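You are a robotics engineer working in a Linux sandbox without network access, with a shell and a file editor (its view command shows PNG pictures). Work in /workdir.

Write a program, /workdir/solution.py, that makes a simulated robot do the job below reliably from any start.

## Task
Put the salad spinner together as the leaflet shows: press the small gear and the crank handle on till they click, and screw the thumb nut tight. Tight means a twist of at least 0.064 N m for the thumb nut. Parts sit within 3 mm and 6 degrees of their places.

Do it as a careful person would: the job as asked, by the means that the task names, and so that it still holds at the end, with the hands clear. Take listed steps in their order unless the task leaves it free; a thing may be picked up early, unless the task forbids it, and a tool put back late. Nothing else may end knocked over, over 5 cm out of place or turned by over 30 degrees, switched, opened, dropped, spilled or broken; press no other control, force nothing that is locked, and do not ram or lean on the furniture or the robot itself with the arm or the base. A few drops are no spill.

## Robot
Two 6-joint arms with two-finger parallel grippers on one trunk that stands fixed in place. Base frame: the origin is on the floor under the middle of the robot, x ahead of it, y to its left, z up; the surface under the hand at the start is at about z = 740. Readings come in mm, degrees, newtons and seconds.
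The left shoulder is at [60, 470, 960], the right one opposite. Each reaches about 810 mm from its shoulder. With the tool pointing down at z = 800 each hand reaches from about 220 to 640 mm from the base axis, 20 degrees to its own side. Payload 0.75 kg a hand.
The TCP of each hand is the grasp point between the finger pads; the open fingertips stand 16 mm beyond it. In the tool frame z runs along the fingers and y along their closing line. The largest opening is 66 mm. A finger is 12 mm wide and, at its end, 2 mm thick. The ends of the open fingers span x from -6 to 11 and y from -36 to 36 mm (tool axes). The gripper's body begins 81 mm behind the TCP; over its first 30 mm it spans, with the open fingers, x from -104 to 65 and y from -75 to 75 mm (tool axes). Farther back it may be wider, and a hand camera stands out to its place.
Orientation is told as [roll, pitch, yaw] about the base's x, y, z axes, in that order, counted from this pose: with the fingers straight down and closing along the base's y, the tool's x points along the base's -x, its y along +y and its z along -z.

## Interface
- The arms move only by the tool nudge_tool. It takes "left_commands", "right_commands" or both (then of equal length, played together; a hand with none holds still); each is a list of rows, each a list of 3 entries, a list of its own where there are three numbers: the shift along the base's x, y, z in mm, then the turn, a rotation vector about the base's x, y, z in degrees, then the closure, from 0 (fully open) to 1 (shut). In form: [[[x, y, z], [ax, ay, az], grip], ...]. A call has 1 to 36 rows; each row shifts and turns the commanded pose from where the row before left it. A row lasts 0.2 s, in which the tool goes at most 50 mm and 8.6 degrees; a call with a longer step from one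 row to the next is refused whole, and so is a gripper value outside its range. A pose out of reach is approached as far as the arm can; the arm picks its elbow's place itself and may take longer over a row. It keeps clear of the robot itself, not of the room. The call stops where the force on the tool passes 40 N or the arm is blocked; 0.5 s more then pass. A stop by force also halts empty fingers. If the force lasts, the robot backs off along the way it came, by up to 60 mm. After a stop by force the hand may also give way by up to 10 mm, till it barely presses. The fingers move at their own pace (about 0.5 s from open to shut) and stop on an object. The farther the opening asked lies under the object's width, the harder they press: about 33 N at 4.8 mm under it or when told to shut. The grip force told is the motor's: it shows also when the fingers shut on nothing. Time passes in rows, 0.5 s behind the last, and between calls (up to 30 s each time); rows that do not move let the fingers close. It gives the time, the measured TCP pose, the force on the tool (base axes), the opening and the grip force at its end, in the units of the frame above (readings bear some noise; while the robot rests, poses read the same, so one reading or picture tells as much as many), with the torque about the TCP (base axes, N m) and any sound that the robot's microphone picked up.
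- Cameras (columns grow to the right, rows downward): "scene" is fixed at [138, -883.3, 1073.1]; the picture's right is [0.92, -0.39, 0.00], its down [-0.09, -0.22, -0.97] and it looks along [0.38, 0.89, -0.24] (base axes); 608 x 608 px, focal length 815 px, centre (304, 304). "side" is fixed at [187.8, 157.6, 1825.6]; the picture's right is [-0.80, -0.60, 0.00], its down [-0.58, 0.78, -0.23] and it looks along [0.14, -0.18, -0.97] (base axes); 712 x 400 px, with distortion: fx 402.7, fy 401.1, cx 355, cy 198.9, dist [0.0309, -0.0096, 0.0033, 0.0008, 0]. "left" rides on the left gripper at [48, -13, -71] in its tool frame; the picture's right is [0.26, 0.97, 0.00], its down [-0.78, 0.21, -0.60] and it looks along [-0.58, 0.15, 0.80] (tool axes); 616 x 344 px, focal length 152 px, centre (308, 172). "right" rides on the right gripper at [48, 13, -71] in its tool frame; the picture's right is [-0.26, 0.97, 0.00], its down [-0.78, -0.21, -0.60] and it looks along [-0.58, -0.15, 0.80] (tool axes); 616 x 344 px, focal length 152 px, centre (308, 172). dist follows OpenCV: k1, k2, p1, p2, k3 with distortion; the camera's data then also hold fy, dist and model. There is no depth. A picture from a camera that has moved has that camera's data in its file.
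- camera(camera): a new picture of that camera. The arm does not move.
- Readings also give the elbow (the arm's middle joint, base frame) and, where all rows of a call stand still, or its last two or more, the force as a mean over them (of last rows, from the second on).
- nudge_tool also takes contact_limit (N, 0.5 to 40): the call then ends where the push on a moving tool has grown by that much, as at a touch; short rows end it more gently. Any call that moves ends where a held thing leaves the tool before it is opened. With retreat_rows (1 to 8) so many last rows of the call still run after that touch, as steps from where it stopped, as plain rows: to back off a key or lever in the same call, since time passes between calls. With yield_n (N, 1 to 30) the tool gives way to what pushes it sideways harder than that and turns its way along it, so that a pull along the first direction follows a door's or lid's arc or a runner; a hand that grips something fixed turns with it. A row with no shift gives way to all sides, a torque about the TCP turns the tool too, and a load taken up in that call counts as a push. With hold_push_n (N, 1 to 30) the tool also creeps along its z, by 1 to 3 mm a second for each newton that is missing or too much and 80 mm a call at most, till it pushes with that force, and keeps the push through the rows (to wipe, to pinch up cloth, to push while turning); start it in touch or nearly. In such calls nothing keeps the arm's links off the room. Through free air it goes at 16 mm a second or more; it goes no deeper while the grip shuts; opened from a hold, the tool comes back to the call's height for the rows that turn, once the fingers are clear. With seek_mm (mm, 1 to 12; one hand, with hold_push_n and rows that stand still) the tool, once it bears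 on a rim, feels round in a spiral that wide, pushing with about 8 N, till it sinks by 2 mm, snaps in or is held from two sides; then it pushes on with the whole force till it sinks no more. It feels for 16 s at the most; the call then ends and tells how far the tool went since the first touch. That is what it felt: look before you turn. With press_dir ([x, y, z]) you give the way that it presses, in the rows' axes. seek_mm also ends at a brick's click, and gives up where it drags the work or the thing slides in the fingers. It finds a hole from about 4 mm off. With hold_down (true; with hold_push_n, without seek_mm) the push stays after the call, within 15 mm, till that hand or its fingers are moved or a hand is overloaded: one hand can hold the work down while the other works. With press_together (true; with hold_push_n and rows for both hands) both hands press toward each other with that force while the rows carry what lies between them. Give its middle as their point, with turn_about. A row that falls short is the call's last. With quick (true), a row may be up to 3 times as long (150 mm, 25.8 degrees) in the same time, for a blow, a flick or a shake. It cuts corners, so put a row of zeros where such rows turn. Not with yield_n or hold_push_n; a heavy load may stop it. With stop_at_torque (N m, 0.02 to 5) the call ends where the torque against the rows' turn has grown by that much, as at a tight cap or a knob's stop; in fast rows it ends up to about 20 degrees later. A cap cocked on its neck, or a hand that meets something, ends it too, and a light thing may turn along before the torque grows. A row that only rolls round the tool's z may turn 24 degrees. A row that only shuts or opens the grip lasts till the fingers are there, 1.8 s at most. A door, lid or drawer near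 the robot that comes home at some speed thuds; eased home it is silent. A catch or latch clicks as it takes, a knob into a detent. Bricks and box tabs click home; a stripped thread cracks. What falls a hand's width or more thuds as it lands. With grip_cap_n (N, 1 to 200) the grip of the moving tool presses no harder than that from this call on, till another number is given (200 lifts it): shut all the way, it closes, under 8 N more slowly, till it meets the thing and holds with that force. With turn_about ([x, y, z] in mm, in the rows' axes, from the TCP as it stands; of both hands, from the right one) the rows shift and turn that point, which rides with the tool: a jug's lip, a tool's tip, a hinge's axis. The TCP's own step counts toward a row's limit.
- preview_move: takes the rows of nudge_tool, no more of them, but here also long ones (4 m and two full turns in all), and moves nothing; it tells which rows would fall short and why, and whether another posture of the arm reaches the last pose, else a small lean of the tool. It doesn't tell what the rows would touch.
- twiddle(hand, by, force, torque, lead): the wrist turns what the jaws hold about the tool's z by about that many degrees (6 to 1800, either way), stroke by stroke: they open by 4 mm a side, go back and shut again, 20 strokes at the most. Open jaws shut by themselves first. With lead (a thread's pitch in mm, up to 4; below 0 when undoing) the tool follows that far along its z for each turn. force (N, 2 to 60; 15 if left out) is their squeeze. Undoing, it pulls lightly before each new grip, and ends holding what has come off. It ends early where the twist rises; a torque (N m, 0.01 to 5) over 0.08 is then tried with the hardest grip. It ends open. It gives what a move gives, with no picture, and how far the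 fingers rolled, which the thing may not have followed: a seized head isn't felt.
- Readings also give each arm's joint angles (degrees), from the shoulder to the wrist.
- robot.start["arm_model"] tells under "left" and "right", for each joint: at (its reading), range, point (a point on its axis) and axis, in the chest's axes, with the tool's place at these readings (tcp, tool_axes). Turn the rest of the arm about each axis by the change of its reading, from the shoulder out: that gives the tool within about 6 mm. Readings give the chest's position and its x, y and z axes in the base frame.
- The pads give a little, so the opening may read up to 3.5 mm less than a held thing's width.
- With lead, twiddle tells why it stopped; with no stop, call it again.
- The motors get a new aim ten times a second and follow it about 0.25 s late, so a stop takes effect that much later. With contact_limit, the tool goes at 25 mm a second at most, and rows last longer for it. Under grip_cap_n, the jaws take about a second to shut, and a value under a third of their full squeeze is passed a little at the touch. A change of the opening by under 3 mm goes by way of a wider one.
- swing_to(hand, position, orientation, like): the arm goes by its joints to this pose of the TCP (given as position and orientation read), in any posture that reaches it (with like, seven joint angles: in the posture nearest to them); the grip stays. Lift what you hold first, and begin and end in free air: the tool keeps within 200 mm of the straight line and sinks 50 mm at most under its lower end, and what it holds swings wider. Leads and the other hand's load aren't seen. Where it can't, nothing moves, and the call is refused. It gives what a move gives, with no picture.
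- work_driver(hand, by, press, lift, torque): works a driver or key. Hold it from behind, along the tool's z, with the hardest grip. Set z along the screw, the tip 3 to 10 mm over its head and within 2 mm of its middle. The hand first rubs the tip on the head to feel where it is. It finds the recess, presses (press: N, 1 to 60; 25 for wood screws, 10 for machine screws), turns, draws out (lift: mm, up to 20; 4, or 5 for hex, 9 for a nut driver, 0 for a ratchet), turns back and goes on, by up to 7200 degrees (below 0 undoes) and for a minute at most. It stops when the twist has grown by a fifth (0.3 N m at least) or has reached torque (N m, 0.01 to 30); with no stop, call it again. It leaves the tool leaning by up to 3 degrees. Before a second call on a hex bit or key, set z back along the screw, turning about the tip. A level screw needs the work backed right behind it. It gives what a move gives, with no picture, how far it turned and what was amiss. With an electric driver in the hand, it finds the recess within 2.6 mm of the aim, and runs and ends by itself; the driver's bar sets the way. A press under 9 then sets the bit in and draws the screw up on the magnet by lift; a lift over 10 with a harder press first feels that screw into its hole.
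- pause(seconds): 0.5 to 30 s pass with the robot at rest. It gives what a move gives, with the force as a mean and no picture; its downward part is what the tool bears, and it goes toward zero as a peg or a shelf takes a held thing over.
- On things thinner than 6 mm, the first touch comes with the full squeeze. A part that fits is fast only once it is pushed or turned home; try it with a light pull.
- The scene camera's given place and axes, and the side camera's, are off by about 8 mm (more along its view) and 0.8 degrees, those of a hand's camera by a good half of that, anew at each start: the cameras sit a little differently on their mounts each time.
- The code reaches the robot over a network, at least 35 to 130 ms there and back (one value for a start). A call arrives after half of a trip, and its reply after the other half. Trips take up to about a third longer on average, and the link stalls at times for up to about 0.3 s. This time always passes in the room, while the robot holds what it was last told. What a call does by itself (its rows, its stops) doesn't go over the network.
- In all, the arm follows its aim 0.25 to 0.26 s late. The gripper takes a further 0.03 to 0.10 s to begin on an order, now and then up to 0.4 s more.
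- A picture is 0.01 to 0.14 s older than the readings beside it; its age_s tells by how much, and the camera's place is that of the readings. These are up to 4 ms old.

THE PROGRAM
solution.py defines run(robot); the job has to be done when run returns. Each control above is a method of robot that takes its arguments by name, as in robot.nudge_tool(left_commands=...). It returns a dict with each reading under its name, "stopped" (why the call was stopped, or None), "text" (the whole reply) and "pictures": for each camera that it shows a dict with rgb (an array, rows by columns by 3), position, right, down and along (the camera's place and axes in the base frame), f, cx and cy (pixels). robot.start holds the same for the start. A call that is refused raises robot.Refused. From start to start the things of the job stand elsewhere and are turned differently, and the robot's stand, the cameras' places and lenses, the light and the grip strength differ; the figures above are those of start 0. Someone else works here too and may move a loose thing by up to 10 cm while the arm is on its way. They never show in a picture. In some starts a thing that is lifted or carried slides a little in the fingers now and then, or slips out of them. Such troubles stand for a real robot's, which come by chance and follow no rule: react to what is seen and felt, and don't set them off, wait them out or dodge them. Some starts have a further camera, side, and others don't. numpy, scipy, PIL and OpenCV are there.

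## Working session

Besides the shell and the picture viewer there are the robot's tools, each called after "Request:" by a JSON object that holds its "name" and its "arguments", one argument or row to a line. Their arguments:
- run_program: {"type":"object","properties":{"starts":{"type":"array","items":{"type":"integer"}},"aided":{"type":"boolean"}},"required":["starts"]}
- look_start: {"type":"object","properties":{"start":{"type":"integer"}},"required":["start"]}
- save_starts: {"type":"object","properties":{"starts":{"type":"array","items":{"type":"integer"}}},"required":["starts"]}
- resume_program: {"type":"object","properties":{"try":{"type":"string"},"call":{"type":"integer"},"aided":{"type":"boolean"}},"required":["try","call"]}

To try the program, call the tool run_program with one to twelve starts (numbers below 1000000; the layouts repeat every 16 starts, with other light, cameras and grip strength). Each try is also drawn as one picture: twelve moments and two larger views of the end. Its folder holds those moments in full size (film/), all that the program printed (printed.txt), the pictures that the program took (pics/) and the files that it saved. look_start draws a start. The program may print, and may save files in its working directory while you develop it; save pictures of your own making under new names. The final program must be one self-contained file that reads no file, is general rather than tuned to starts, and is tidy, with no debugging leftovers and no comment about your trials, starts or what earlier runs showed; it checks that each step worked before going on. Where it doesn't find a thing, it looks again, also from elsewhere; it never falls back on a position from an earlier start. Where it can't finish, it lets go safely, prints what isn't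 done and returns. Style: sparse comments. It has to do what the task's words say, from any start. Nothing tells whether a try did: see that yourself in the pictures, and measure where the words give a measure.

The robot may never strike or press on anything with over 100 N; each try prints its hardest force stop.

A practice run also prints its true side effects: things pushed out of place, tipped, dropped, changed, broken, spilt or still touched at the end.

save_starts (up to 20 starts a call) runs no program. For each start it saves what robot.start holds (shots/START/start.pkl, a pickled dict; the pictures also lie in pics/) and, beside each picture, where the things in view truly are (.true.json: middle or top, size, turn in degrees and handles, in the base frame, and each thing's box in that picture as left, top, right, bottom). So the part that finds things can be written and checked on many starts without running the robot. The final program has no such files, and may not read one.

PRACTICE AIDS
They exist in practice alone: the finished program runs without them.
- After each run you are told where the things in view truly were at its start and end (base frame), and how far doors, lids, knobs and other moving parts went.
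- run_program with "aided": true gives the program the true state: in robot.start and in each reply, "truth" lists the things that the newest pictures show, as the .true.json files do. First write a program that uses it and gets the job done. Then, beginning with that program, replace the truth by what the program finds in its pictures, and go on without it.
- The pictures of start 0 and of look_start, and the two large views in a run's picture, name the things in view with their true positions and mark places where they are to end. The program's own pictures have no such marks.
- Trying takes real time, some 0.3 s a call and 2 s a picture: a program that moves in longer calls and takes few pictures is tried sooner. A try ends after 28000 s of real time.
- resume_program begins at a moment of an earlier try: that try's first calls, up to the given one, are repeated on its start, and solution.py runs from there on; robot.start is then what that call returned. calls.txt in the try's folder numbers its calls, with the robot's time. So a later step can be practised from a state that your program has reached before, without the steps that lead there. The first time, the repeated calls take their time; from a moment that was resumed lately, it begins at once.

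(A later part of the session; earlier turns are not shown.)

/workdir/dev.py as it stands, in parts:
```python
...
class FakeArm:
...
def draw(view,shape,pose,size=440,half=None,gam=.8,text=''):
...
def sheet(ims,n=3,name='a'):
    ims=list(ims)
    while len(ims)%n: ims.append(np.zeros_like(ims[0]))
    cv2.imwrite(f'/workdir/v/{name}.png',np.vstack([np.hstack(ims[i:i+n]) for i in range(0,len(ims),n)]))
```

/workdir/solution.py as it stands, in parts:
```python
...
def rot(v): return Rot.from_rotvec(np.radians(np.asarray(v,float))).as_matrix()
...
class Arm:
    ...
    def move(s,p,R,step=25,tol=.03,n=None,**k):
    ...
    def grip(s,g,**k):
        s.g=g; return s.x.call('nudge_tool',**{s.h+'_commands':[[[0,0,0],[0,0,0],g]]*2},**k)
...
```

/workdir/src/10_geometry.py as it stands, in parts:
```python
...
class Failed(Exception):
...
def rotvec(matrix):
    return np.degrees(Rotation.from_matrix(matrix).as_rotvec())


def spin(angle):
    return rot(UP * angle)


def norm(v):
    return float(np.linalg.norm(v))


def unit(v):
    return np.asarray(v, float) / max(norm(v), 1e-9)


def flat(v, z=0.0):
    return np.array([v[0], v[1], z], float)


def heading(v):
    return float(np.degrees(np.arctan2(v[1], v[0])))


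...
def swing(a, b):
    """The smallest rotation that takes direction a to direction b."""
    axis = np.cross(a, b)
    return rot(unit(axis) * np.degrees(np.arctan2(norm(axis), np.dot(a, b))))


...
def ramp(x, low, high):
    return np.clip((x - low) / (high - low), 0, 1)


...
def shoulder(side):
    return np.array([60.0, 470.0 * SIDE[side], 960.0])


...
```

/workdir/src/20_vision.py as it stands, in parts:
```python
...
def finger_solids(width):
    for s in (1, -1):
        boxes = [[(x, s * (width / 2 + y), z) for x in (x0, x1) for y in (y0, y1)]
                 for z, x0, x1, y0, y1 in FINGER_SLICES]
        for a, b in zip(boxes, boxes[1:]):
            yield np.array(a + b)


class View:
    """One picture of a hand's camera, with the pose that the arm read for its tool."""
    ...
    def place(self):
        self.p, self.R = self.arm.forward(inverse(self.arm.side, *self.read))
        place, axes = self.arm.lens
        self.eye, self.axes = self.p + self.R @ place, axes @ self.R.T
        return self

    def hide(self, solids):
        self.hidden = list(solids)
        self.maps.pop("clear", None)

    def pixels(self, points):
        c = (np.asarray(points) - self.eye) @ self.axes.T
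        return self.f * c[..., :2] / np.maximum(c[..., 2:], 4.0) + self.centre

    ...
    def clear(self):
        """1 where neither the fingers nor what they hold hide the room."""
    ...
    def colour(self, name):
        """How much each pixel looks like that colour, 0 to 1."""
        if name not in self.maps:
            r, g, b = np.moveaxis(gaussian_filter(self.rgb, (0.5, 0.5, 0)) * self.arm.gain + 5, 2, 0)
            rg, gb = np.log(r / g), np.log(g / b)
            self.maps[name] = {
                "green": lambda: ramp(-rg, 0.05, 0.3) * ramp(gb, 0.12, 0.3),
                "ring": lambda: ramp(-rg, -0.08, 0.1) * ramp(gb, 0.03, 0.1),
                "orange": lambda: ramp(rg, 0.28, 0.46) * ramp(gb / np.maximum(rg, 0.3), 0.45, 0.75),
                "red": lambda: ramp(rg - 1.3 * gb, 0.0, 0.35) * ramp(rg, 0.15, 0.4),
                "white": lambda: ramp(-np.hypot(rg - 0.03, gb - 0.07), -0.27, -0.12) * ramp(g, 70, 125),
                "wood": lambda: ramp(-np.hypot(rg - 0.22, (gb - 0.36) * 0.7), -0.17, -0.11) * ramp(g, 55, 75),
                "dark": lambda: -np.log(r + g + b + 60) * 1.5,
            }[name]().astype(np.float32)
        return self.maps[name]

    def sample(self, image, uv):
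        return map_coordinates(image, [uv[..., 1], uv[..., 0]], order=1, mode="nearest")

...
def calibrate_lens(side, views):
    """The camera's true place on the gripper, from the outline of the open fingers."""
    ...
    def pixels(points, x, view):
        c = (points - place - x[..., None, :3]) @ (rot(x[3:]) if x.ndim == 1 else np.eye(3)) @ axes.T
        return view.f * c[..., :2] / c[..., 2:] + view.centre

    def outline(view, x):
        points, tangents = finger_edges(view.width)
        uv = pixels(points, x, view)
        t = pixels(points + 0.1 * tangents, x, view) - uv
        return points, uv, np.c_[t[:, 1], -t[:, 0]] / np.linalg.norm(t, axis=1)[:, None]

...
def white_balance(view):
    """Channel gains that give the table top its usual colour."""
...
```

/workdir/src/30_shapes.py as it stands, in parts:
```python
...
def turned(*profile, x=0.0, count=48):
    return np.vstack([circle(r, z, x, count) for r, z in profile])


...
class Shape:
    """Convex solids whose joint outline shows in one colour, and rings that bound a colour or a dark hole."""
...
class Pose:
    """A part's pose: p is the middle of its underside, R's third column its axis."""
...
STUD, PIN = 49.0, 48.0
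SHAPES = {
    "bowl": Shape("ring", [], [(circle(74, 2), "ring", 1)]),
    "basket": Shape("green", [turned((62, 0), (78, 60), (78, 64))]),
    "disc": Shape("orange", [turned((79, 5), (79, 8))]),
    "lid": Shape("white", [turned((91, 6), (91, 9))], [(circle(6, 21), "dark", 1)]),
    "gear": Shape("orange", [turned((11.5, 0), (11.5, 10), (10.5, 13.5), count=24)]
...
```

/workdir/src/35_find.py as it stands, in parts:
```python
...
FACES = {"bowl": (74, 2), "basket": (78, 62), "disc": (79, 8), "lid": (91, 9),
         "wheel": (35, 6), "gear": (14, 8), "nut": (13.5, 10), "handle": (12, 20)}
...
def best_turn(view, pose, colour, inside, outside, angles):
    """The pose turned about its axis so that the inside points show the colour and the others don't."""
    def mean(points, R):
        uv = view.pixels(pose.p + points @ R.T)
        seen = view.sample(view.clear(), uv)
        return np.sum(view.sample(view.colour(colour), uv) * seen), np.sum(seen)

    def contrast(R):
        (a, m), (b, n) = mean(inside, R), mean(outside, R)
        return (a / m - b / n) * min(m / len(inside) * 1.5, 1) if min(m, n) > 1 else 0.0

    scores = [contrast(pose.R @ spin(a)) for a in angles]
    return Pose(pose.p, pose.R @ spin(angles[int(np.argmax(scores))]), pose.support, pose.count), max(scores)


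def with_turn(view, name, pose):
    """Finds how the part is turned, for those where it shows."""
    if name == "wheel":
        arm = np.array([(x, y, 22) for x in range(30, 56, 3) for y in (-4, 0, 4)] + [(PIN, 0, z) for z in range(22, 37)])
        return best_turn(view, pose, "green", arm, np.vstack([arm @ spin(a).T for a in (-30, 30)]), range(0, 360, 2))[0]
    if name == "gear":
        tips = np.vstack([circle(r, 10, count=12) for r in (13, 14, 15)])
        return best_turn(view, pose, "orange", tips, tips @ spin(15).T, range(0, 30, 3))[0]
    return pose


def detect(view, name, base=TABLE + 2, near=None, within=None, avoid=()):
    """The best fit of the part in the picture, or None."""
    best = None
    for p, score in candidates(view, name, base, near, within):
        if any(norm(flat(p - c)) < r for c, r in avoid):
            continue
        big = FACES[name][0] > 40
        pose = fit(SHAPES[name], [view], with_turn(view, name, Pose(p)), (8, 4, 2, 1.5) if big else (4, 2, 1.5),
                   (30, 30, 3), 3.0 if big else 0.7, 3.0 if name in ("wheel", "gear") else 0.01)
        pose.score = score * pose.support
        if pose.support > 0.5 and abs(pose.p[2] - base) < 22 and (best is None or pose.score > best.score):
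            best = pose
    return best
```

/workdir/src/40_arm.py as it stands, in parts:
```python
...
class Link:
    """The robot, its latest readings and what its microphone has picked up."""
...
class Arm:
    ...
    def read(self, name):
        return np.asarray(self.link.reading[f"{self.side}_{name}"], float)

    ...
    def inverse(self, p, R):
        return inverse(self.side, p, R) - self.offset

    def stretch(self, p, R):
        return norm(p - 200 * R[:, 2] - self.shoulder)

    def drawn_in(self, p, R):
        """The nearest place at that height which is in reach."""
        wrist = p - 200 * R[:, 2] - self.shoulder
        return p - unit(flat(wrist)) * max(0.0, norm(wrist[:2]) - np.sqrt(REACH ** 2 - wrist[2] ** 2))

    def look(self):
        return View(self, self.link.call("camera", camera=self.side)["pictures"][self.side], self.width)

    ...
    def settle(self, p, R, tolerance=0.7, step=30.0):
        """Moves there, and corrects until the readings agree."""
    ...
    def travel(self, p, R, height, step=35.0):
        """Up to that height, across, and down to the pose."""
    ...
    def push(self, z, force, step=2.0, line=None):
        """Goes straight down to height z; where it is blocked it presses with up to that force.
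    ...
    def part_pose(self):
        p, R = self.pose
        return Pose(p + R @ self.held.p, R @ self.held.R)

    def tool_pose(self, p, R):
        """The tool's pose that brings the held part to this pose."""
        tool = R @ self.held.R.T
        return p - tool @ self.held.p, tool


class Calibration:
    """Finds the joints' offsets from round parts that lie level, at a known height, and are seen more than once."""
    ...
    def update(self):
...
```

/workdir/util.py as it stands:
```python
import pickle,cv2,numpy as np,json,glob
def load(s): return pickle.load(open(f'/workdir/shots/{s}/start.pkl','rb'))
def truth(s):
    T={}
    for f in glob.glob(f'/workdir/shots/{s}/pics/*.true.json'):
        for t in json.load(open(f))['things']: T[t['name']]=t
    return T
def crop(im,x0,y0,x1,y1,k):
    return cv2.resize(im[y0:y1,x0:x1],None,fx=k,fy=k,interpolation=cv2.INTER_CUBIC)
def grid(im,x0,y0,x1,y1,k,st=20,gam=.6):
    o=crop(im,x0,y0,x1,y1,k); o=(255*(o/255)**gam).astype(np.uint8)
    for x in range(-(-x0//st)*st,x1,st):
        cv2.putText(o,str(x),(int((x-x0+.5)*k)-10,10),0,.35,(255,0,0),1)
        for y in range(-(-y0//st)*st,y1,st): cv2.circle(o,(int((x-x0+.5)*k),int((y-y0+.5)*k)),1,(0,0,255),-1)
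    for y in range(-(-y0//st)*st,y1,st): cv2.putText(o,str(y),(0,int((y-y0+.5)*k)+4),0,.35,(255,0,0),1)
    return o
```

```bash
cd /workdir && cat > src/50_job.py <<'E'


# ---------------------------------------------------------------- the job

TIPS = {"basket": 14, "disc": 11, "lid": 10.5, "gear": 2, "wheel": 10, "nut": 3.5, "handle": 10}
WIDTHS = {"basket": 23.6, "disc": 10.5, "lid": 27, "gear": 31, "wheel": 20.4, "nut": 25.6, "handle": 22}
HEIGHTS = {"bowl": 86, "basket": 64, "disc": 44, "lid": 54, "gear": 14, "wheel": 37, "nut": 14, "handle": 30}
SMALL = ("gear", "wheel", "nut", "handle")


def tool_frame(yaw, lean):
    return spin(yaw) @ rot([0, -lean, 0]) @ DOWN


def gripper_points(width):
    body = np.mgrid[-104:66:13, -75:76:15, -81:-80].reshape(3, -1).T
    camera = np.mgrid[35:66:15, -30:31:15, -62:-61].reshape(3, -1).T
    fingers = [(a + (b - a) * t) for s in finger_solids(width) for a, b in zip(s[:4], s[4:]) for t in (0, 0.5)]
    return np.vstack([body, camera, fingers])


class Job:
    def __init__(self, robot):
        self.link = Link(robot)
        self.arms = {side: Arm(self.link, side) for side in SIDE}
        self.calibration = Calibration(self.arms.values())
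        self.parts, self.mounted, self.views = {}, [], []
        self.ceiling = 870.0

    # ------------------------------------------------------------ looking round

    def take(self, side):
        """That arm, with the other one out of its way."""
        for arm in self.arms.values():
            rest = np.array([300.0, 350.0 * SIDE[arm.side], 1000.0])
            if arm.side != side and norm(arm.pose[0] - rest) > 40:
                arm.travel(rest, DOWN, 960.0, 45.0)
        return self.arms[side]

    def facing(self, arm, p):
        """The most upright pose of the tool at p, looking away from the shoulder."""
        yaw = heading(p - arm.shoulder)
        lean = next((a for a in range(41) if arm.stretch(p, tool_frame(yaw, a)) < REACH), 40)
        return yaw, lean

    def look_from(self, arm, p):
        R = tool_frame(*self.facing(arm, p))
        arm.closure = 0.0
        arm.travel(arm.drawn_in(p, R), R, self.ceiling + 25, 45.0)
        return arm.look()

    def set_up_cameras(self):
        start = self.link.reading
        for side, arm in self.arms.items():
            views = [View(arm, start["pictures"][side], arm.width)] if side in start["pictures"] else [arm.look()]
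            arm.bias = views[0].read[0] - arm.read("position")
            for x in (320, 500):
                arm.travel(np.array([x, 240.0 * SIDE[side], 1000.0]), DOWN, 960.0, 45.0)
                views.append(arm.look())
            arm.lens = calibrate_lens(side, [v for v in views if v.width > 60])
            for view in views:
                view.place().maps.clear()
            arm.gain = white_balance(views[1])
            for view in views:
                view.maps.clear()
            self.views += views

    def survey(self):
        self.set_up_cameras()
        for view in self.views:
            for name in ("lid", "disc"):
                pose = detect(view, name)
                if pose and pose.score > 0.7:
                    self.calibration.add(view, name, pose, TABLE + 4, name)
        self.calibration.update()
        self.find_parts(FACES)
        for side, name in (("left", "disc"), ("right", "lid")):
            arm = self.take(side)
            for back in (70, -30):
                p = self.parts[name].p
                view = self.look_from(arm, flat(p - back * unit(flat(p - arm.shoulder)), 865.0))
                pose = detect(view, name, near=p, within=120)
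                if pose:
                    self.calibration.add(view, name, pose, TABLE + 4, name)
            self.calibration.update()
        self.find_parts(FACES)

    def find_parts(self, names):
        for name in names:
            avoid = [(self.parts[n].p, 85) for n in ("bowl", "lid", "disc", "basket") if name in SMALL and n in self.parts]
            found = [(pose.score / (1 + (norm(flat(pose.p - view.eye)) / 400) ** 2), i, pose)
                     for i, view in enumerate(self.views) for pose in [detect(view.place(), name, avoid=avoid)] if pose]
            if found:
                self.parts[name] = max(found)[2]

    # ------------------------------------------------------------ picking up

    def obstacles(self, name):
        """Upright cylinders: x, y, radius, top."""
        found = [(*pose.p[:2], 92 if other == "bowl" else FACES[other][0] + 3, pose.p[2] + HEIGHTS[other] + 8 * (other == "bowl"))
                 for other, pose in self.parts.items() if other != name]
        return np.array(found)

    def grasp_pose(self, name, pose, R):
        low = min((R @ [x, 0, 15.65])[2] for x in (-1, 8.65))
        return flat(pose.p - R @ [0.3 if name == "nut" else 2.5, 0, 10], pose.p[2] + TIPS[name] - low)

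    def plan_grasp(self, arm, name, pose, lean):
        """The cost and the tool's pose of the best grasp that leans by at least that much."""
        natural = heading(pose.p - arm.shoulder)
        middle, span = (heading(-pose.R[:, 0]), 20) if name in ("lid", "wheel") else (natural, 150)
        points, obstacles, best = gripper_points(WIDTHS[name] + 18), self.obstacles(name), (np.inf, None, None)
        for turn in range(-span, span + 1, 10):
            for tilt in np.arange(lean, 41, 2.0):
                R = tool_frame(middle + turn, tilt)
                p = self.grasp_pose(name, pose, R)
                if arm.stretch(p + 40 * UP, R) < REACH:
                    world = (p + points @ R.T)[:, None]
                    gap = np.maximum(np.linalg.norm(world[..., :2] - obstacles[:, :2], axis=2) - obstacles[:, 2],
                                     world[..., 2] - obstacles[:, 3]).min()
                    roll = abs(arm.inverse(p, R)[5])
                    cost = tilt - lean + abs(turn) / span * 3 + 2 * max(12 - gap, 0) + 5 * max(roll - 160, 0)
                    best = min(best, (cost, p, R), key=lambda c: c[0])
                    break
        return best

    def pick(self, arm, name, lean):
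        for attempt in range(6):
            _, p, R = self.plan_grasp(arm, name, self.parts[name], lean)
            arm.closure = 0.0
            arm.travel(p + 45 * UP, R, self.ceiling + 25 if norm(flat(arm.pose[0] - p)) > 25 else 0)
            view = arm.look()
            pose = detect(view, name, self.parts[name].p[2], self.parts[name].p, 120)
            if pose is None:
                raise Failed(f"{name} not found")
            if name == "lid":
                pose = with_turn(view, name, pose)
            self.parts[name] = pose
            _, q, Q = self.plan_grasp(arm, name, pose, lean)
            if norm(q - p) > 20 or norm(rotvec(Q @ R.T)) > 25:
                continue
            arm.closure = 1 - (WIDTHS[name] + 18) / OPEN
            arm.settle(q + 18 * UP, Q, 1.5)
            arm.settle(q, Q, 0.7, 8.0)
            arm.grip(0)
            p, R = arm.pose
            arm.holds, arm.held = name, Pose(R.T @ (pose.p - p) * [1, 0, 1], R.T @ pose.R)
            arm.move(p + 25 * UP, R, 8.0)
            self.measure_held(arm)
            return

    def measure_held(self, arm, view=None):
        view = view or arm.look()
        name = arm.holds
        guess = Pose(view.p + view.R @ arm.held.p, view.R @ arm.held.R)
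        pose = fit(SHAPES[name], [view], slide(SHAPES[name], view, guess), (4, 2, 1.5), (3, 3, 3), 3.0,
                   3.0 if name in ("gear", "wheel") else 0.01)
        arm.held = Pose(view.R.T @ (pose.p - view.p), view.R.T @ pose.R)
        return view
E
cat >> src/35_find.py <<'E'


def slide(shape, view, guess):
    """The held part's pose, searched along the ways in which it can slide and tip in the fingers."""
    edges = [e for e in shape.outline(view, guess.p, guess.R, 3.0) if e[3] == shape.colour]
    if not edges:
        return guess
    points, _, normals = (np.vstack([e[i] for e in edges]) for i in range(3))
    pivot, like, best = view.p + 8 * view.R[:, 2], view.colour(shape.colour), (-np.inf, guess)
    shifts = np.mgrid[-6:6.1:1.5, 0:1, -9:30.1:1.0].reshape(3, -1).T
    for tip in range(-15, 16, 3):
        turn = rot(view.R[:, 1] * tip)
        p, R = pivot + turn @ (guess.p - pivot) + shifts @ view.R.T, turn @ guess.R
        uv = view.pixels(p[:, None] + points @ R.T)
        seen = view.sample(view.clear(), uv)
        step = (view.sample(like, uv - 2.5 * normals) - view.sample(like, uv + 2.5 * normals)) * seen
        score = step.sum(1) / (seen.sum(1) + 0.2 * len(points)) - 0.004 * (abs(tip) + np.linalg.norm(shifts, axis=1))
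        best = max(best, (score.max(), Pose(p[np.argmax(score)], R)), key=lambda c: c[0])
    return best[1]
E
python3 - <<'E'
s=open('/workdir/src/35_find.py').read()
s=s.replace('''    return pose


def detect''','''    if name == "lid":
        stud = np.array([(STUD + x, y, z) for x, y in ((0, 0), (2.5, 0), (-2.5, 0), (0, 2.5), (0, -2.5)) for z in range(24, 54, 3)])
        return best_turn(view, pose, "dark", stud, np.vstack([stud @ spin(a).T for a in (-25, 25)]), range(0, 360, 2))[0]
    return pose


def detect''')
s=s.replace('''        pose.score = score * pose.support
''','''        pose = with_turn(view, name, pose) if name == "lid" else pose
        pose.score = score * pose.support
''')
s=s.replace("return Pose(pose.p, pose.R @ spin(angles[int(np.argmax(scores))]), pose.support, pose.count), max(scores)","return Pose(pose.p, pose.R @ spin(angles[int(np.argmax(scores))]), pose.support, pose.count, pose.info), max(scores)")
open('/workdir/src/35_find.py','w').write(s)
s=open('/workdir/src/50_job.py').read()
s=s.replace('''            if name == "lid":
                pose = with_turn(view, name, pose)
''','')
open('/workdir/src/50_job.py','w').write(s)
s=open('/workdir/src/20_vision.py').read()
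s=s.replace('"green": lambda: ramp(-rg, 0.05, 0.3) * ramp(gb, 0.12, 0.3)','"green": lambda: ramp(-rg, 0.02, 0.22) * ramp(gb, 0.1, 0.26)')
open('/workdir/src/20_vision.py','w').write(s)
s=open('/workdir/src/30_shapes.py').read()
s=s.replace('"disc": Shape("orange", [turned((79, 5), (79, 8))])','"disc": Shape("orange", [turned((79, 7.5), (79, 10.5))])')
open('/workdir/src/30_shapes.py','w').write(s)
E
cat > hook.py <<'E'


# ================================================================ dev hooks
import pickle, base64, traceback, time
np.set_printoptions(precision=2, suppress=True, linewidth=220)
LOG, FITS, STATES, TRUTH = [], [], {}, {}
_call, _look, _fit = Link.call, Arm.look, fit
KNOWN = ('left_', 'right_', 'chest', 'clock', 'taken', 'stops so far', 'left joints', 'right joints')
def call(self, name, **k):
    r = _call(self, name, **k)
    LOG.append((name, k, {a: b for a, b in r.items() if a != 'pictures'}))
    for t in r.get('truth', []): TRUTH[t['name'].split()[1]] = t
    for l in r['text'].splitlines():
        if not l.startswith(KNOWN): print(f'   [{len(LOG)}] {l[:170]}')
    return r
Link.call = call
_vinit = View.__init__
VIEWS = []
def vinit(self, arm, picture, width):
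    _vinit(self, arm, picture, width); self.index = len(VIEWS); self.call = len(LOG)
    VIEWS.append(dict(side=arm.side, call=len(LOG), width=width, picture={**{a: b for a, b in picture.items() if a != 'rgb'}, 'png': cv2.imencode('.png', np.ascontiguousarray(picture['rgb']))[1]}, truth=dict(TRUTH)))
View.__init__ = vinit
def fit(shape, views, guess, *a, **k):
    r = _fit(shape, views, guess, *a, **k); v = views[0]
    name = next((n for n, s in SHAPES.items() if s is shape), '?')
    FITS.append(dict(view=v.index, name=name, guess=(guess.p, guess.R), args=(a, k), result=(r.p, r.R, r.support, r.count), hidden=v.hidden,
                     arm=(v.arm.offset.copy(), v.arm.lens, v.arm.gain, v.arm.bias), by=traceback.extract_stack()[-2].name, by2=traceback.extract_stack()[-3].name))
    return r
def freeze(o):
    if isinstance(o, Pose): return ('Pose', dict(o.__dict__))
    if isinstance(o, dict): return {a: freeze(b) for a, b in o.items()}
    return o
def thaw(o):
    if isinstance(o, tuple) and len(o) == 2 and isinstance(o[0], str) and o[0] == 'Pose':
        p = Pose([0, 0, 0]); p.__dict__.update(o[1]); return p
    if isinstance(o, dict): return {a: thaw(b) for a, b in o.items()}
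    return o
def mark(job, tag):
    STATES[tag] = pickle.dumps(dict(call=len(LOG), job={a: freeze(b) for a, b in job.__dict__.items() if a not in ('link', 'arms', 'calibration', 'views')},
        arms={s: {a: freeze(b) for a, b in m.__dict__.items() if a != 'link'} for s, m in job.arms.items()},
        sight=[(s[0].side,) + tuple(s[1:]) for s in job.calibration.sightings]))
    print(f'== {tag} at call {len(LOG)} clock {job.link.reading["clock"]} pics {len(VIEWS)}')
def restore(job, blob):
    d = pickle.loads(base64.b64decode(blob)); job.__dict__.update(thaw(d['job']))
    for s, m in job.arms.items(): m.__dict__.update(thaw(d['arms'][s]))
    job.calibration.sightings = [(job.arms[s[0]],) + tuple(s[1:]) for s in d['sight']]
def dump():
    pickle.dump(dict(log=LOG, fits=FITS, views=VIEWS, states=STATES), open('log.pkl', 'wb'))
def tr(name):
    t = TRUTH.get(name)
    return f"true {t['centre'][:2]} z{t['foot_top_z']} yaw{t['yaw']} tilt{t['tilt']}" if t else ''
def ps(p): return f'{p.p} tilt {rotvec(swing(UP, p.R[:, 2]))[:2]} yaw {heading(p.R[:, 0]):.1f} s{p.support:.2f}/{p.count}'
E
cat > build.py <<'E'
import sys,glob,pickle,base64
# usage: build.py [exp.py [run tag]]   (no args: final program)
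src=''.join(open(f).read() for f in sorted(glob.glob('/workdir/src/*.py')))
if len(sys.argv)>1:
    src+=open('/workdir/hook.py').read()
    blob=None
    if len(sys.argv)>2:
        d=pickle.load(open(glob.glob(f'/workdir/runs/{sys.argv[2]}*/log.pkl')[0],'rb')); b=d['states'][sys.argv[3]]; print('resume at call',pickle.loads(b)['call']); blob=base64.b64encode(b).decode()
    src+=f'\nSTATE={blob!r}\n'+open(sys.argv[1]).read()
open('/workdir/solution.py','w').write(src); compile(src,'s','exec')
E
cat > x1.py <<'E'
def run(robot):
    for t in robot.start.get('truth', []): TRUTH[t['name'].split()[1]] = t
    try: go(Job(robot))
    except Exception: traceback.print_exc(file=__import__('sys').stdout)
    dump()
def go(j):
    j.survey()
    for n,p in j.parts.items(): print(n,ps(p),tr(n))
    for a in j.arms.values(): print(a.side,a.offset,a.gain,a.bias)
    mark(j,'survey')
    for name,under,side,zu in (('basket','bowl','left',740),('disc','basket','left',748),('lid','disc','right',806)):
        arm=j.take(side); c=j.parts['bowl'].p
        v=j.look_from(arm,flat(c,j.ceiling+35)); t=detect(v,under,zu,c,60); print('target',ps(t),tr(under))
        lean=j.facing(arm,flat(c,895 if name=='lid' else 870))[1]
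        j.pick(arm,name,lean); print('held',lean,arm.width,arm.held.p,ps(arm.part_pose()),tr(name))
        part=arm.part_pose(); turn=heading(t.p-arm.shoulder)-heading(-arm.pose[1][:,0]) if name!='lid' else heading(arm.shoulder-t.p)-heading(part.R[:,0])
        Q=spin(heading(part.R[:,0])+turn); top=866 if name=='lid' else 836
        p,R=arm.tool_pose(flat(t.p,top),Q); arm.travel(p,R,p[2]+5,25.); j.measure_held(arm); print('held',arm.width,arm.held.p)
        p,R=arm.tool_pose(flat(t.p,top),Q); arm.settle(p,R); print('hover',ps(arm.part_pose()),tr(name))
        z={'basket':775,'disc':822,'lid':850}[name]
        p,R=arm.tool_pose(flat(t.p,z),Q); arm.settle(p,R,step=10.); print('low',ps(arm.part_pose()),tr(name))
        for i in range(30):
            z0=arm.pose[0][2]; z1=arm.push(z0-4,4.,line=(p,R)); print('  push',ps(arm.part_pose())[:50],arm.read('ft_force'),tr(name))
            if z1>z0-2.5: break
        arm.grip(WIDTHS[name]+14); p,R=arm.pose; arm.holds=None; arm.move(p+UP*35,R,10.)
        v=j.look_from(arm,flat(c,j.ceiling+35)); t=detect(v,name,part.p[2]*0+p[2]-arm.held.p[2],c,60); print('after',ps(t),tr(name))
        j.parts[name]=t; j.ceiling=max(j.ceiling,t.p[2]+HEIGHTS[name]+10)
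        mark(j,name)
E
python3 build.py x1.py
```

```text
(no output)
```

Request:
{"name": "run_program", "arguments": {
  "starts": [4],
  "aided": true
}}

```text
start 4: the program ran to its end; ended at 130 s after 101 calls; force stops 0; side effects: none; picture: runs/010_start4/film.png
truly, at the start (base frame, mm): spinner bowl middle [420.0, -29.0, 783.0], turned 83.0 degrees; spinner basket middle [429.0, 288.0, 776.0], turned -89.0 degrees; drive disc middle [584.0, 187.0, 766.0], turned -89.0 degrees; spinner lid middle [552.0, -310.0, 771.0], turned -90.0 degrees; crank wheel middle [372.0, -429.0, 762.0], turned 149.0 degrees; small gear middle [306.0, -170.0, 747.0], turned -55.0 degrees; thumb nut middle [422.0, -301.0, 751.0], turned -22.0 degrees; crank handle middle [334.0, -263.0, 759.0], turned -91.0 degrees; black parts tray middle [490.0, -355.0, 746.0], turned -90.0 degrees; grey parts tray middle [505.0, 240.0, 746.0], turned -89.0 degrees; green napkin middle [497.0, -686.0, 758.0]
truly, at the end (base frame, mm): spinner bowl middle [425.0, -36.0, 783.0], turned 83.0 degrees; spinner basket middle [425.0, -36.0, 781.0], turned -116.0 degrees; drive disc middle [425.0, -36.0, 829.0], turned -109.0 degrees; spinner lid middle [552.0, -310.0, 771.0], turned -90.0 degrees; crank wheel middle [372.0, -429.0, 762.0], turned 149.0 degrees; small gear middle [306.0, -170.0, 747.0], turned -55.0 degrees; thumb nut middle [422.0, -301.0, 751.0], turned -22.0 degrees; crank handle middle [334.0, -263.0, 759.0], turned -91.0 degrees; grey parts tray middle [505.0, 240.0, 746.0], turned -89.0 degrees; black parts tray middle [490.0, -355.0, 746.0], turned -90.0 degrees; spinner leaflet middle [810.0, -54.0, 873.0], turned -86.0 degrees
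11 23.7 [ 4.35 -0.21 30.27] [432.81 283.15 767.15] tilt [-0.22  0.04] yaw -0.2 s0.00/0 true [428.0, 288.0] z[767.0, 832.0] yaw-89.0 tilt0
held 23.7 [ 9.68 -0.41 29.47]
hover [417.85 -33.82 834.4 ] tilt [0.33 0.61] yaw -28.1 s0.00/0 true [422.0, -33.0] z[832.0, 901.0] yaw-116.0 tilt2
low [420.44 -33.29 774.28] tilt [-0.43 -0.21] yaw -27.9 s0.00/0 true [424.0, -32.0] z[772.0, 840.0] yaw-116.0 tilt1
  push [418.84 -34.12 770.66] tilt [-0.16 -0.25] yaw -28. [-8.8 13.4  0.8] true [422.0, -33.0] z[770.0, 836.0] yaw-117.0 tilt1
  push [418.17 -31.6  763.57] tilt [0.62 0.52] yaw -28.6  [  7.7 -11.   -1.3] true [422.0, -31.0] z[761.0, 831.0] yaw-117.0 tilt2
  push [417.33 -29.15 752.75] tilt [0.9  0.48] yaw -28.6  [ 1.3 -2.3  2. ] true [421.0, -29.0] z[750.0, 820.0] yaw-117.0 tilt2
  push [418.9  -33.2  749.05] tilt [0.44 0.28] yaw -28.3  [-12.7  15.1   5.1] true [422.0, -32.0] z[748.0, 815.0] yaw-116.0 tilt1
  push [422.2  -37.83 748.48] tilt [-1.02 -0.77] yaw -28. [ 4.4 -4.6  8.3] true [425.0, -36.0] z[749.0, 813.0] yaw-116.0 tilt0
after [424.48 -39.29 748.83] tilt [1.29 0.35] yaw 0.0 s0.96/183 true [425.0, -36.0] z[749.0, 813.0] yaw-116.0 tilt0
== basket at call 66 clock 95.5 pics 15
target [424.87 -39.37 749.11] tilt [1.26 0.27] yaw 0.0 s0.95/183 true [425.0, -36.0] z[749.0, 813.0] yaw-116.0 tilt0
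held 11 10.6 [ 5.6  -0.04 26.96] [585.39 182.25 759.8 ] tilt [0.46 0.2 ] yaw -0.0 s0.00/0 true [584.0, 188.0] z[759.0, 806.0] yaw-89.0 tilt1
held 7.0 [11.38  1.08 51.43]
hover [424.95 -38.76 832.88] tilt [0.23 0.03] yaw -25.6 s0.00/0 true [425.0, -35.0] z[834.0, 878.0] yaw-109.0 tilt0
low [425.45 -40.53 832.75] tilt [-0.4   0.05] yaw -25.6 s0.00/0 true [425.0, -36.0] z[832.0, 879.0] yaw-109.0 tilt1
  push [425.7  -41.59 842.84] tilt [-0.37 -0.18] yaw -25. [-0.5  0.8 -0.2] true [425.0, -37.0] z[842.0, 889.0] yaw-109.0 tilt1
Traceback (most recent call last):
  File "solution.py", line 898, in run
    try: go(Job(robot))
         ~~^^^^^^^^^^^^
  File "solution.py", line 921, in go
    v=j.look_from(arm,flat(c,j.ceiling+35)); t=detect(v,name,part.p[2]*0+p[2]-arm.held.p[2],c,60); print('after',ps(t),tr(name))
                                                                                                                 ~~^^^
  File "solution.py", line 893, in ps
    def ps(p): return f'{p.p} tilt {rotvec(swing(UP, p.R[:, 2]))[:2]} yaw {heading(p.R[:, 0]):.1f} s{p.support:.2f}/{p.count}'
                         ^^^
AttributeError: 'NoneType' object has no attribute 'p'
```

```bash
cd /workdir && head -20 runs/010_start4/printed.txt; cat > lg.py <<'E'
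from dev import *
def ori(o): return Rotation.from_euler('xyz',o,degrees=True).as_matrix()@DOWN
class Run:
    def __init__(s,tag):
        s.dir=glob.glob(f'/workdir/runs/{tag}*/')[0]; s.d=pickle.load(open(s.dir+'log.pkl','rb')); s.log=s.d['log']; s.fits=s.d['fits']; s.cache={}
    def view(s,i,arm=None,hidden=()):
        r=s.d['views'][i]; a=FakeArm(r['side'])
        if arm is None: arm=next((f['arm'] for f in s.fits[::-1] if f['view']==i),None) or next(f['arm'] for f in s.fits[::-1] if s.d['views'][f['view']]['side']==r['side'])
        a.offset,a.lens,a.gain,a.bias=arm
        pic=dict(r['picture']); pic['rgb']=cv2.imdecode(pic['png'],1); v=View(a,pic,r['width']); v.hide(hidden); v.truth=r['truth']; v.call=r['call']; return v
    def calls(s,a,b,h):
        for i in range(a,min(b,len(s.log))):
            n,k,r=s.log[i]
            if 'clock' not in r: print(i+1,n,k); continue
            rows=k.get(h+'_commands'); d=np.sum([x[0] for x in rows],0) if rows else None; w=np.sum([x[1] for x in rows],0) if rows else None
            print(i+1,n[:5],r['clock'],'n',len(rows or ()),d,w,'->',r[h+'_position'],r[h+'_orientation'],'F',r[h+'_ft_force'],'w',r[h+'_gripper_width'],r['stopped'] or '')
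    def show(s,sel,n=5,size=380,name='a'):
        ims=[]
        for f in sel:
            v=s.view(f['view'],f['arm'],f['hidden']); p,R,su,c=f['result']
            ims.append(draw(v,SHAPES[f['name']],Pose(p,R),size,text=f"v{f['view']} {f['name']} {f['by']} {su:.2f}/{c}"))
        sheet(ims,n,name)
    def pics(s,idx,n=3,k=1,name='a'):
        sheet([cv2.resize(cv2.imdecode(s.d['views'][i]['picture']['png'],1)[...,::-1],None,fx=k,fy=k,interpolation=cv2.INTER_CUBIC) for i in idx],n,name)
E
python3 - <<'E'
import sys; sys.path.insert(0,'/workdir')
from lg import *
r=Run('010'); r.calls(26,101,'left'); print([(i,v['call']) for i,v in enumerate(r.d['views'])]); r.pics(range(10,20))
E
```

```text
bowl [420.91 -34.25 743.28] tilt [ 0.32 -0.18] yaw -0.0 s0.92/187 true [420.0, -29.0] z[740.0, 826.0] yaw83.0 tilt0
basket [432.61 283.61 744.99] tilt [0.14 0.28] yaw 0.0 s0.99/148 true [429.0, 288.0] z[744.0, 808.0] yaw-89.0 tilt0
disc [587.03 180.69 744.61] tilt [ 0.09 -0.26] yaw -0.0 s1.00/105 true [584.0, 187.0] z[744.0, 788.0] yaw-89.0 tilt0
lid [ 550.48 -315.27  745.84] tilt [0.1  0.37] yaw -90.0 s1.00/158 true [552.0, -310.0] z[744.0, 798.0] yaw-90.0 tilt0
wheel [ 377.34 -439.6   743.27] tilt [-0.01 -0.02] yaw 148.4 s0.62/103 true [372.0, -429.0] z[744.0, 781.0] yaw149.0 tilt0
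gear [ 304.78 -172.99  741.64] tilt [-0.01  0.02] yaw 3.7 s0.73/47 true [306.0, -170.0] z[740.0, 754.0] yaw-55.0 tilt0
nut [ 420.85 -305.51  741.75] tilt [-0.01 -0.02] yaw 0.0 s1.00/23 true [422.0, -301.0] z[744.0, 758.0] yaw-22.0 tilt0
handle [ 334.05 -267.98  742.6 ] tilt [-0.01 -0.01] yaw 0.0 s1.00/27 true [334.0, -263.0] z[744.0, 774.0] yaw-91.0 tilt0
left [ 0.14  0.07 -0.18  1.25 -1.36 -0.38] [1.18 1.14 1.12] [ 0.58 -0.09  0.27]
right [-0.57 -0.1   0.31 -0.22  0.08  1.96] [0.95 0.95 0.96] [-0.17  0.04 -0.22]
== survey at call 25 clock 42.4 pics 10
target [420.17 -33.67 743.29] tilt [-1.21 -1.  ] yaw 0.0 s0.98/199 true [420.0, -29.0] z[740.0, 826.0] yaw83.0 tilt0
held 11 23.7 [ 4.35 -0.21 30.27] [432.81 283.15 767.15] tilt [-0.22  0.04] yaw -0.2 s0.00/0 true [428.0, 288.0] z[767.0, 832.0] yaw-89.0 tilt0
held 23.7 [ 9.68 -0.41 29.47]
hover [417.85 -33.82 834.4 ] tilt [0.33 0.61] yaw -28.1 s0.00/0 true [422.0, -33.0] z[832.0, 901.0] yaw-116.0 tilt2
low [420.44 -33.29 774.28] tilt [-0.43 -0.21] yaw -27.9 s0.00/0 true [424.0, -32.0] z[772.0, 840.0] yaw-116.0 tilt1
  push [418.84 -34.12 770.66] tilt [-0.16 -0.25] yaw -28. [-8.8 13.4  0.8] true [422.0, -33.0] z[770.0, 836.0] yaw-117.0 tilt1
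  push [418.17 -31.6  763.57] tilt [0.62 0.52] yaw -28.6  [  7.7 -11.   -1.3] true [422.0, -31.0] z[761.0, 831.0] yaw-117.0 tilt2
  push [417.33 -29.15 752.75] tilt [0.9  0.48] yaw -28.6  [ 1.3 -2.3  2. ] true [421.0, -29.0] z[750.0, 820.0] yaw-117.0 tilt2
  push [418.9  -33.2  749.05] tilt [0.44 0.28] yaw -28.3  [-12.7  15.1   5.1] true [422.0, -32.0] z[748.0, 815.0] yaw-116.0 tilt1
27 nudge 53.8 n 0 None None -> [298.2, 358.2, 1019.8] [1.9, -0.8, 0.1] F [1.9, -2.2, 0.0] w 65.8 
28 nudge 57.0 n 13 [ 123.14 -387.87 -123.93] [ -5.5   -8.24 -54.66] -> [419.4, -28.6, 892.1] [1.0, -9.9, -54.1] F [-7.6, 11.7, -1.2] w 65.8 
29 camera {'camera': 'left'}
30 nudge 60.2 n 12 [ 12.17 321.07  11.23] [-0.49 -0.32 27.67] -> [430.7, 290.6, 902.6] [1.1, -10.2, -26.6] F [7.3, -2.8, -0.5] w 65.8 
31 nudge 61.5 n 3 [ -4.58  -2.27 -92.54] [ 0.73  1.95 -0.8 ] -> [424.1, 289.7, 820.9] [0.7, -9.3, -27.0] F [1.8, 0.0, 2.4] w 65.8 
32 camera {'camera': 'left'}
33 nudge 62.5 n 1 [  4.98   3.07 -28.86] [ 0.15 -0.33  0.06] -> [428.5, 292.3, 790.5] [0.8, -9.1, -27.6] F [-0.3, -1.2, 2.4] w 41.8 
34 nudge 63.3 n 1 [ 5.09 -7.74 13.6 ] [-0.76 -1.53 -0.13] -> [428.4, 289.1, 790.4] [1.1, -9.5, -27.5] F [0.1, -0.4, -6.2] w 41.8 
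35 nudge 64.5 n 3 [ -6.27   5.68 -28.42] [0.28 1.74 0.7 ] -> [429.5, 291.0, 774.9] [0.7, -9.8, -26.8] F [1.2, -1.8, 2.6] w 41.8 
36 nudge 65.4 n 1 [-2.29 -2.97 -0.88] [ 0.14 -0.08 -0.38] -> [428.2, 289.5, 774.2] [0.7, -9.8, -26.9] F [1.2, -0.9, 1.6] w 41.8 
37 nudge 66.6 n 2 [0 0 0] [0 0 0] -> [427.7, 289.7, 773.7] [0.8, -9.6, -26.8] F [0.1, 1.1, 6.8] w 23.7 
38 nudge 68.0 n 4 [ 7.07 -2.41 36.99] [-0.75 -1.52  0.21] -> [428.0, 289.7, 796.6] [0.6, -9.4, -26.9] F [-0.1, 0.0, -6.5] w 23.7 
39 camera {'camera': 'left'}
40 nudge 69.4 n 3 [-0.23  1.93 73.92] [ 0.17 -0.09  0.35] -> [430.2, 290.1, 871.1] [0.7, -9.2, -26.7] F [0.0, -0.2, -5.7] w 23.7 
41 nudge 72.7 n 13 [ -13.02 -313.99  -17.97] [  0.79   0.98 -27.55] -> [420.6, -20.1, 857.8] [1.3, -9.3, -54.0] F [-8.5, 11.3, -1.8] w 23.7 
42 camera {'camera': 'left'}
43 nudge 73.9 n 2 [ 7.34 -6.89  7.71] [0.16 1.1  0.19] -> [426.8, -31.2, 864.5] [0.6, -8.4, -53.9] F [-9.7, 12.7, -1.0] w 23.7 
44 nudge 74.7 n 1 [-1.26  0.68 13.3 ] [-0.86 -0.68 -0.05] -> [425.9, -27.9, 859.5] [0.4, -7.8, -53.8] F [12.0, -16.7, -2.3] w 23.7 
45 nudge 75.7 n 1 [-2.5  -0.77 -5.96] [0.86 0.68 0.02] -> [426.1, -28.3, 866.5] [0.4, -8.0, -53.8] F [-6.1, 8.7, -3.1] w 23.7 
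46 nudge 76.5 n 1 [-1.7  -0.13 -3.8 ] [ 0.23  0.19 -0.  ] -> [425.1, -30.0, 870.0] [0.4, -8.3, -53.8] F [0.6, -0.9, 1.1] w 23.7 
47 nudge 77.3 n 1 [ 4.19  1.11 10.74] [-1.13 -0.83  0.11] -> [425.8, -29.6, 867.7] [0.2, -8.3, -53.8] F [8.2, -12.3, -1.5] w 23.7 
48 nudge 78.1 n 1 [-1.32 -0.01 -2.09] [-0.03  0.04 -0.04] -> [424.9, -27.9, 860.1] [0.2, -7.8, -53.8] F [11.6, -16.7, -2.0] w 23.7 
49 nudge 78.9 n 1 [-2.72 -1.68 -6.56] [ 0.86  0.69 -0.06] -> [423.1, -29.5, 864.0] [0.2, -7.9, -53.8] F [-5.7, 7.3, -3.0] w 23.7 
50 nudge 80.8 n 6 [  3.78   4.22 -62.32] [-0.03 -0.5  -0.26] -> [426.1, -28.3, 813.6] [0.5, -9.0, -53.8] F [2.0, -1.7, 1.7] w 23.7 
51 nudge 81.6 n 1 [-4.4  -3.07 -9.  ] [-0.05  0.05 -0.16] -> [425.0, -28.6, 803.9] [0.4, -9.0, -53.9] F [2.0, -1.8, 2.4] w 23.7 
52 nudge 82.5 n 1 [ 0.76 -1.85  0.97] [ 0.21  0.02 -0.5 ] -> [423.4, -29.6, 800.3] [0.6, -8.8, -54.2] F [-8.8, 13.4, 0.8] w 23.7 
53 nudge 83.3 n 1 [ 2.46  1.16 -2.  ] [0.08 0.38 0.14] -> [423.5, -31.5, 798.5] [0.4, -8.4, -54.8] F [-9.7, 13.3, -0.2] w 23.7 
54 nudge 84.2 n 1 [ 2.24 -1.39 10.36] [-0.73 -0.86  0.14] -> [424.6, -31.3, 800.3] [0.4, -8.5, -54.8] F [2.6, -2.4, -2.0] w 23.7 
55 nudge 85.0 n 1 [-1.89  2.59 -6.81] [0.77 0.56 0.01] -> [423.1, -27.5, 793.2] [0.4, -7.7, -54.6] F [7.7, -11.0, -1.3] w 23.7 
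56 nudge 85.8 n 1 [-0.72 -1.42 -8.36] [-0.15 -0.19  0.19] -> [424.4, -29.1, 792.7] [0.4, -8.4, -54.5] F [3.9, -5.2, 0.0] w 23.7 
57 nudge 86.8 n 1 [ -3.31   4.55 -16.47] [ 1.34  0.97 -0.  ] -> [422.2, -25.2, 782.4] [0.6, -7.5, -54.6] F [1.3, -2.3, 2.0] w 23.7 
58 nudge 87.7 n 1 [ 2.47 -5.12 -2.03] [-1.22 -0.46  0.35] -> [423.7, -29.0, 778.7] [0.5, -8.0, -54.3] F [-12.7, 15.1, 5.1] w 23.7 
59 nudge 88.5 n 1 [ 3.53 -1.99  7.69] [-1.15 -0.83 -0.03] -> [425.9, -31.8, 778.6] [0.5, -9.2, -54.3] F [3.9, -5.7, 0.1] w 23.7 
60 nudge 89.3 n 1 [ -3.92   5.36 -16.23] [1.53 1.12 0.  ] -> [425.9, -31.7, 778.3] [0.5, -9.4, -54.4] F [6.6, -8.5, 11.5] w 23.7 
61 nudge 90.1 n 1 [ 3.13 -7.49 11.78] [-1.71 -1.44 -0.22] -> [426.4, -32.9, 778.1] [0.5, -9.8, -54.3] F [4.4, -4.6, 8.3] w 23.7 
62 nudge 91.8 n 2 [0 0 0] [0 0 0] -> [426.2, -32.6, 778.1] [0.5, -9.7, -54.3] F [-3.0, 4.4, -1.0] w 37.7 
63 nudge 93.2 n 4 [ 1.36 -2.06 43.68] [-0.71 -0.52  0.26] -> [425.8, -31.9, 798.7] [0.5, -9.2, -53.8] F [0.3, -2.0, -4.2] w 37.7 
64 nudge 94.4 n 3 [-7.78 10.96 95.02] [ 0.03 -0.05  0.19] -> [420.5, -24.5, 897.6] [0.5, -9.0, -53.6] F [0.3, -0.8, -3.5] w 65.8 
65 nudge 95.5 n 1 [ 0.34 -2.26  3.12] [-1.29 -2.02 -0.76] -> [422.2, -27.8, 904.8] [1.6, -11.7, -54.7] F [11.0, -15.2, 0.7] w 65.8 
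66 camera {'camera': 'left'}
67 nudge 96.5 n 1 [ 2.54  2.68 -1.13] [-0.3   0.7   1.04] -> [422.9, -26.6, 904.8] [0.8, -11.6, -53.8] F [0.3, -1.5, -3.6] w 65.8 
68 camera {'camera': 'left'}
69 nudge 98.9 n 8 [162.48 216.01 -22.35] [ 2.48  1.9  25.14] -> [585.5, 194.8, 897.6] [1.4, -10.1, -28.1] F [-11.9, 6.9, -2.0] w 65.8 
70 nudge 100.2 n 3 [ -4.47  -9.78 -84.07] [-0.07  1.02 -0.94] -> [582.1, 181.5, 818.0] [1.1, -9.7, -29.3] F [1.9, -0.6, 1.6] w 65.8 
71 camera {'camera': 'left'}
72 nudge 101.4 n 2 [  3.97  10.46 -29.45] [0.17 0.1  0.82] -> [583.9, 188.1, 789.5] [1.0, -9.4, -28.7] F [0.9, -1.1, 2.5] w 28.5 
73 nudge 102.6 n 3 [  0.08  -0.31 -18.97] [ 0.11 -0.21 -0.28] -> [583.8, 188.9, 770.7] [1.0, -9.1, -28.7] F [-2.7, 1.5, 2.4] w 28.5 
74 nudge 103.4 n 1 [ 2.56 -1.63  2.61] [-0.18 -0.24  0.05] -> [584.6, 188.6, 769.7] [1.0, -9.3, -28.7] F [-6.0, 3.7, 2.8] w 28.5 
75 nudge 104.6 n 2 [0 0 0] [0 0 0] -> [585.4, 188.2, 769.8] [1.0, -9.4, -28.7] F [-11.8, 5.5, 1.8] w 10.6 
76 nudge 106.0 n 4 [ 3.66 -2.17 39.59] [-0.72 -1.2   0.13] -> [583.9, 189.2, 786.3] [1.1, -8.7, -28.7] F [-0.6, -0.3, -5.7] w 10.6 
77 camera {'camera': 'left'}
78 nudge 107.8 n 4 [-0.9   0.81 81.22] [ 0.08 -0.05  0.21] -> [586.6, 187.4, 868.2] [1.1, -8.7, -28.5] F [1.2, 0.2, -5.3] w 10.6 
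79 nudge 110.7 n 11 [-163.68 -220.01  -20.68] [  0.2    1.09 -25.85] -> [426.2, -34.3, 865.3] [0.9, -9.6, -54.8] F [-9.5, 12.5, -2.1] w 7.0 
80 camera {'camera': 'left'}
81 nudge 111.9 n 1 [ 3.75  4.03 34.14] [-1.92 -0.34  1.34] -> [430.2, -29.4, 878.2] [0.1, -9.5, -53.3] F [1.4, -2.7, -4.0] w 7.0 
82 nudge 112.8 n 1 [-5.96 -5.56  9.33] [-0.99 -0.75 -1.09] -> [425.2, -35.1, 891.6] [0.0, -10.9, -53.9] F [11.2, -15.4, -0.8] w 7.0 
83 nudge 113.6 n 1 [ 4.48  4.98 -4.27] [-0.02  0.04  0.3 ] -> [427.9, -30.0, 889.6] [0.1, -11.1, -53.9] F [12.4, -15.5, -0.4] w 7.0 
84 nudge 114.5 n 1 [ -3.74  -3.13 -14.41] [ 1.04  0.43 -0.13] -> [427.0, -31.9, 889.8] [0.0, -11.4, -53.8] F [-4.0, 5.3, -1.2] w 7.0 
85 nudge 115.4 n 1 [-0.24 -0.25 -2.42] [ 0.78  0.46 -0.06] -> [426.9, -31.8, 890.0] [0.2, -10.6, -53.8] F [-8.1, 11.7, -2.2] w 7.0 
86 nudge 116.4 n 1 [-0.38  0.58 -5.61] [0.22 0.21 0.04] -> [427.7, -32.8, 887.0] [0.2, -10.8, -53.7] F [-5.4, 7.7, -1.3] w 7.0 
87 nudge 117.3 n 1 [ 0.44 -0.65 15.57] [-1.15 -0.8   0.06] -> [426.9, -31.8, 884.3] [0.2, -10.3, -53.7] F [10.9, -13.4, -1.5] w 7.0 
88 nudge 118.4 n 2 [ -0.15  -0.48 -10.91] [-0.35  0.15 -0.24] -> [426.3, -33.1, 876.1] [0.0, -10.5, -53.9] F [8.9, -12.8, -0.6] w 7.0 
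89 nudge 119.4 n 1 [ 2.08  2.08 -2.72] [ 0.03 -0.03  0.16] -> [425.5, -30.5, 867.8] [-0.2, -10.0, -53.9] F [6.0, -8.5, -2.8] w 7.0 
90 nudge 120.2 n 1 [ 0.05 -1.16 -6.54] [0.85 0.7  0.2 ] -> [427.2, -32.5, 877.2] [-0.2, -10.7, -53.6] F [-8.4, 11.9, -2.0] w 7.0 
91 nudge 121.1 n 1 [-0.19 -0.79  8.34] [-0.89 -0.65 -0.09] -> [427.9, -33.5, 881.8] [-0.2, -11.1, -53.6] F [1.3, -2.4, 0.3] w 7.0 
92 nudge 122.0 n 1 [-1.36  1.12 -8.5 ] [ 0.02 -0.02 -0.23] -> [426.3, -31.8, 863.9] [-0.2, -10.5, -53.6] F [10.2, -14.7, -0.9] w 7.0 
93 nudge 122.8 n 1 [-0.4   0.42 -2.69] [0.87 0.68 0.22] -> [425.8, -30.4, 863.8] [-0.2, -10.0, -53.6] F [-3.4, 3.9, -3.2] w 7.0 
94 nudge 123.7 n 1 [ 0.95 -1.86  9.6 ] [-0.    0.    0.06] -> [427.4, -33.0, 884.1] [-0.2, -10.8, -53.6] F [-8.3, 11.8, -2.4] w 7.0 
95 nudge 124.5 n 1 [-1.72 -0.02  2.64] [ 0.17 -0.41 -0.58] -> [426.7, -32.9, 887.3] [0.0, -10.6, -53.8] F [-6.9, 8.9, -2.7] w 7.0 
96 nudge 125.4 n 1 [0.91 1.89 1.96] [0.22 0.16 0.19] -> [426.4, -32.6, 887.7] [0.0, -10.5, -53.9] F [-1.3, 1.4, 0.2] w 7.0 
97 nudge 126.2 n 1 [ 0.06 -1.89  5.11] [-0.48 -0.05  0.04] -> [427.5, -34.1, 894.2] [0.0, -10.9, -53.9] F [-0.5, 0.8, -0.2] w 7.0 
98 nudge 127.4 n 2 [0 0 0] [0 0 0] -> [427.7, -34.7, 895.5] [0.0, -11.0, -53.9] F [-7.2, 10.3, -0.5] w 24.8 
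99 nudge 128.8 n 4 [-2.42  3.39 37.86] [-0.36 -0.21  0.26] -> [424.8, -31.0, 923.0] [0.0, -10.3, -53.9] F [4.1, -4.0, -1.0] w 24.8 
100 nudge 130.2 n 3 [ -3.4    3.45 -22.23] [ 0.01 -1.61 -0.16] -> [420.7, -27.2, 897.4] [1.2, -10.8, -54.1] F [11.5, -15.4, 0.3] w 66.3 
101 camera {'camera': 'left'}
[(0, 0), (1, 2), (2, 4), (3, 4), (4, 6), (5, 8), (6, 12), (7, 16), (8, 21), (9, 25), (10, 29), (11, 32), (12, 39), (13, 42), (14, 66), (15, 68), (16, 71), (17, 77), (18, 80), (19, 101)]
```

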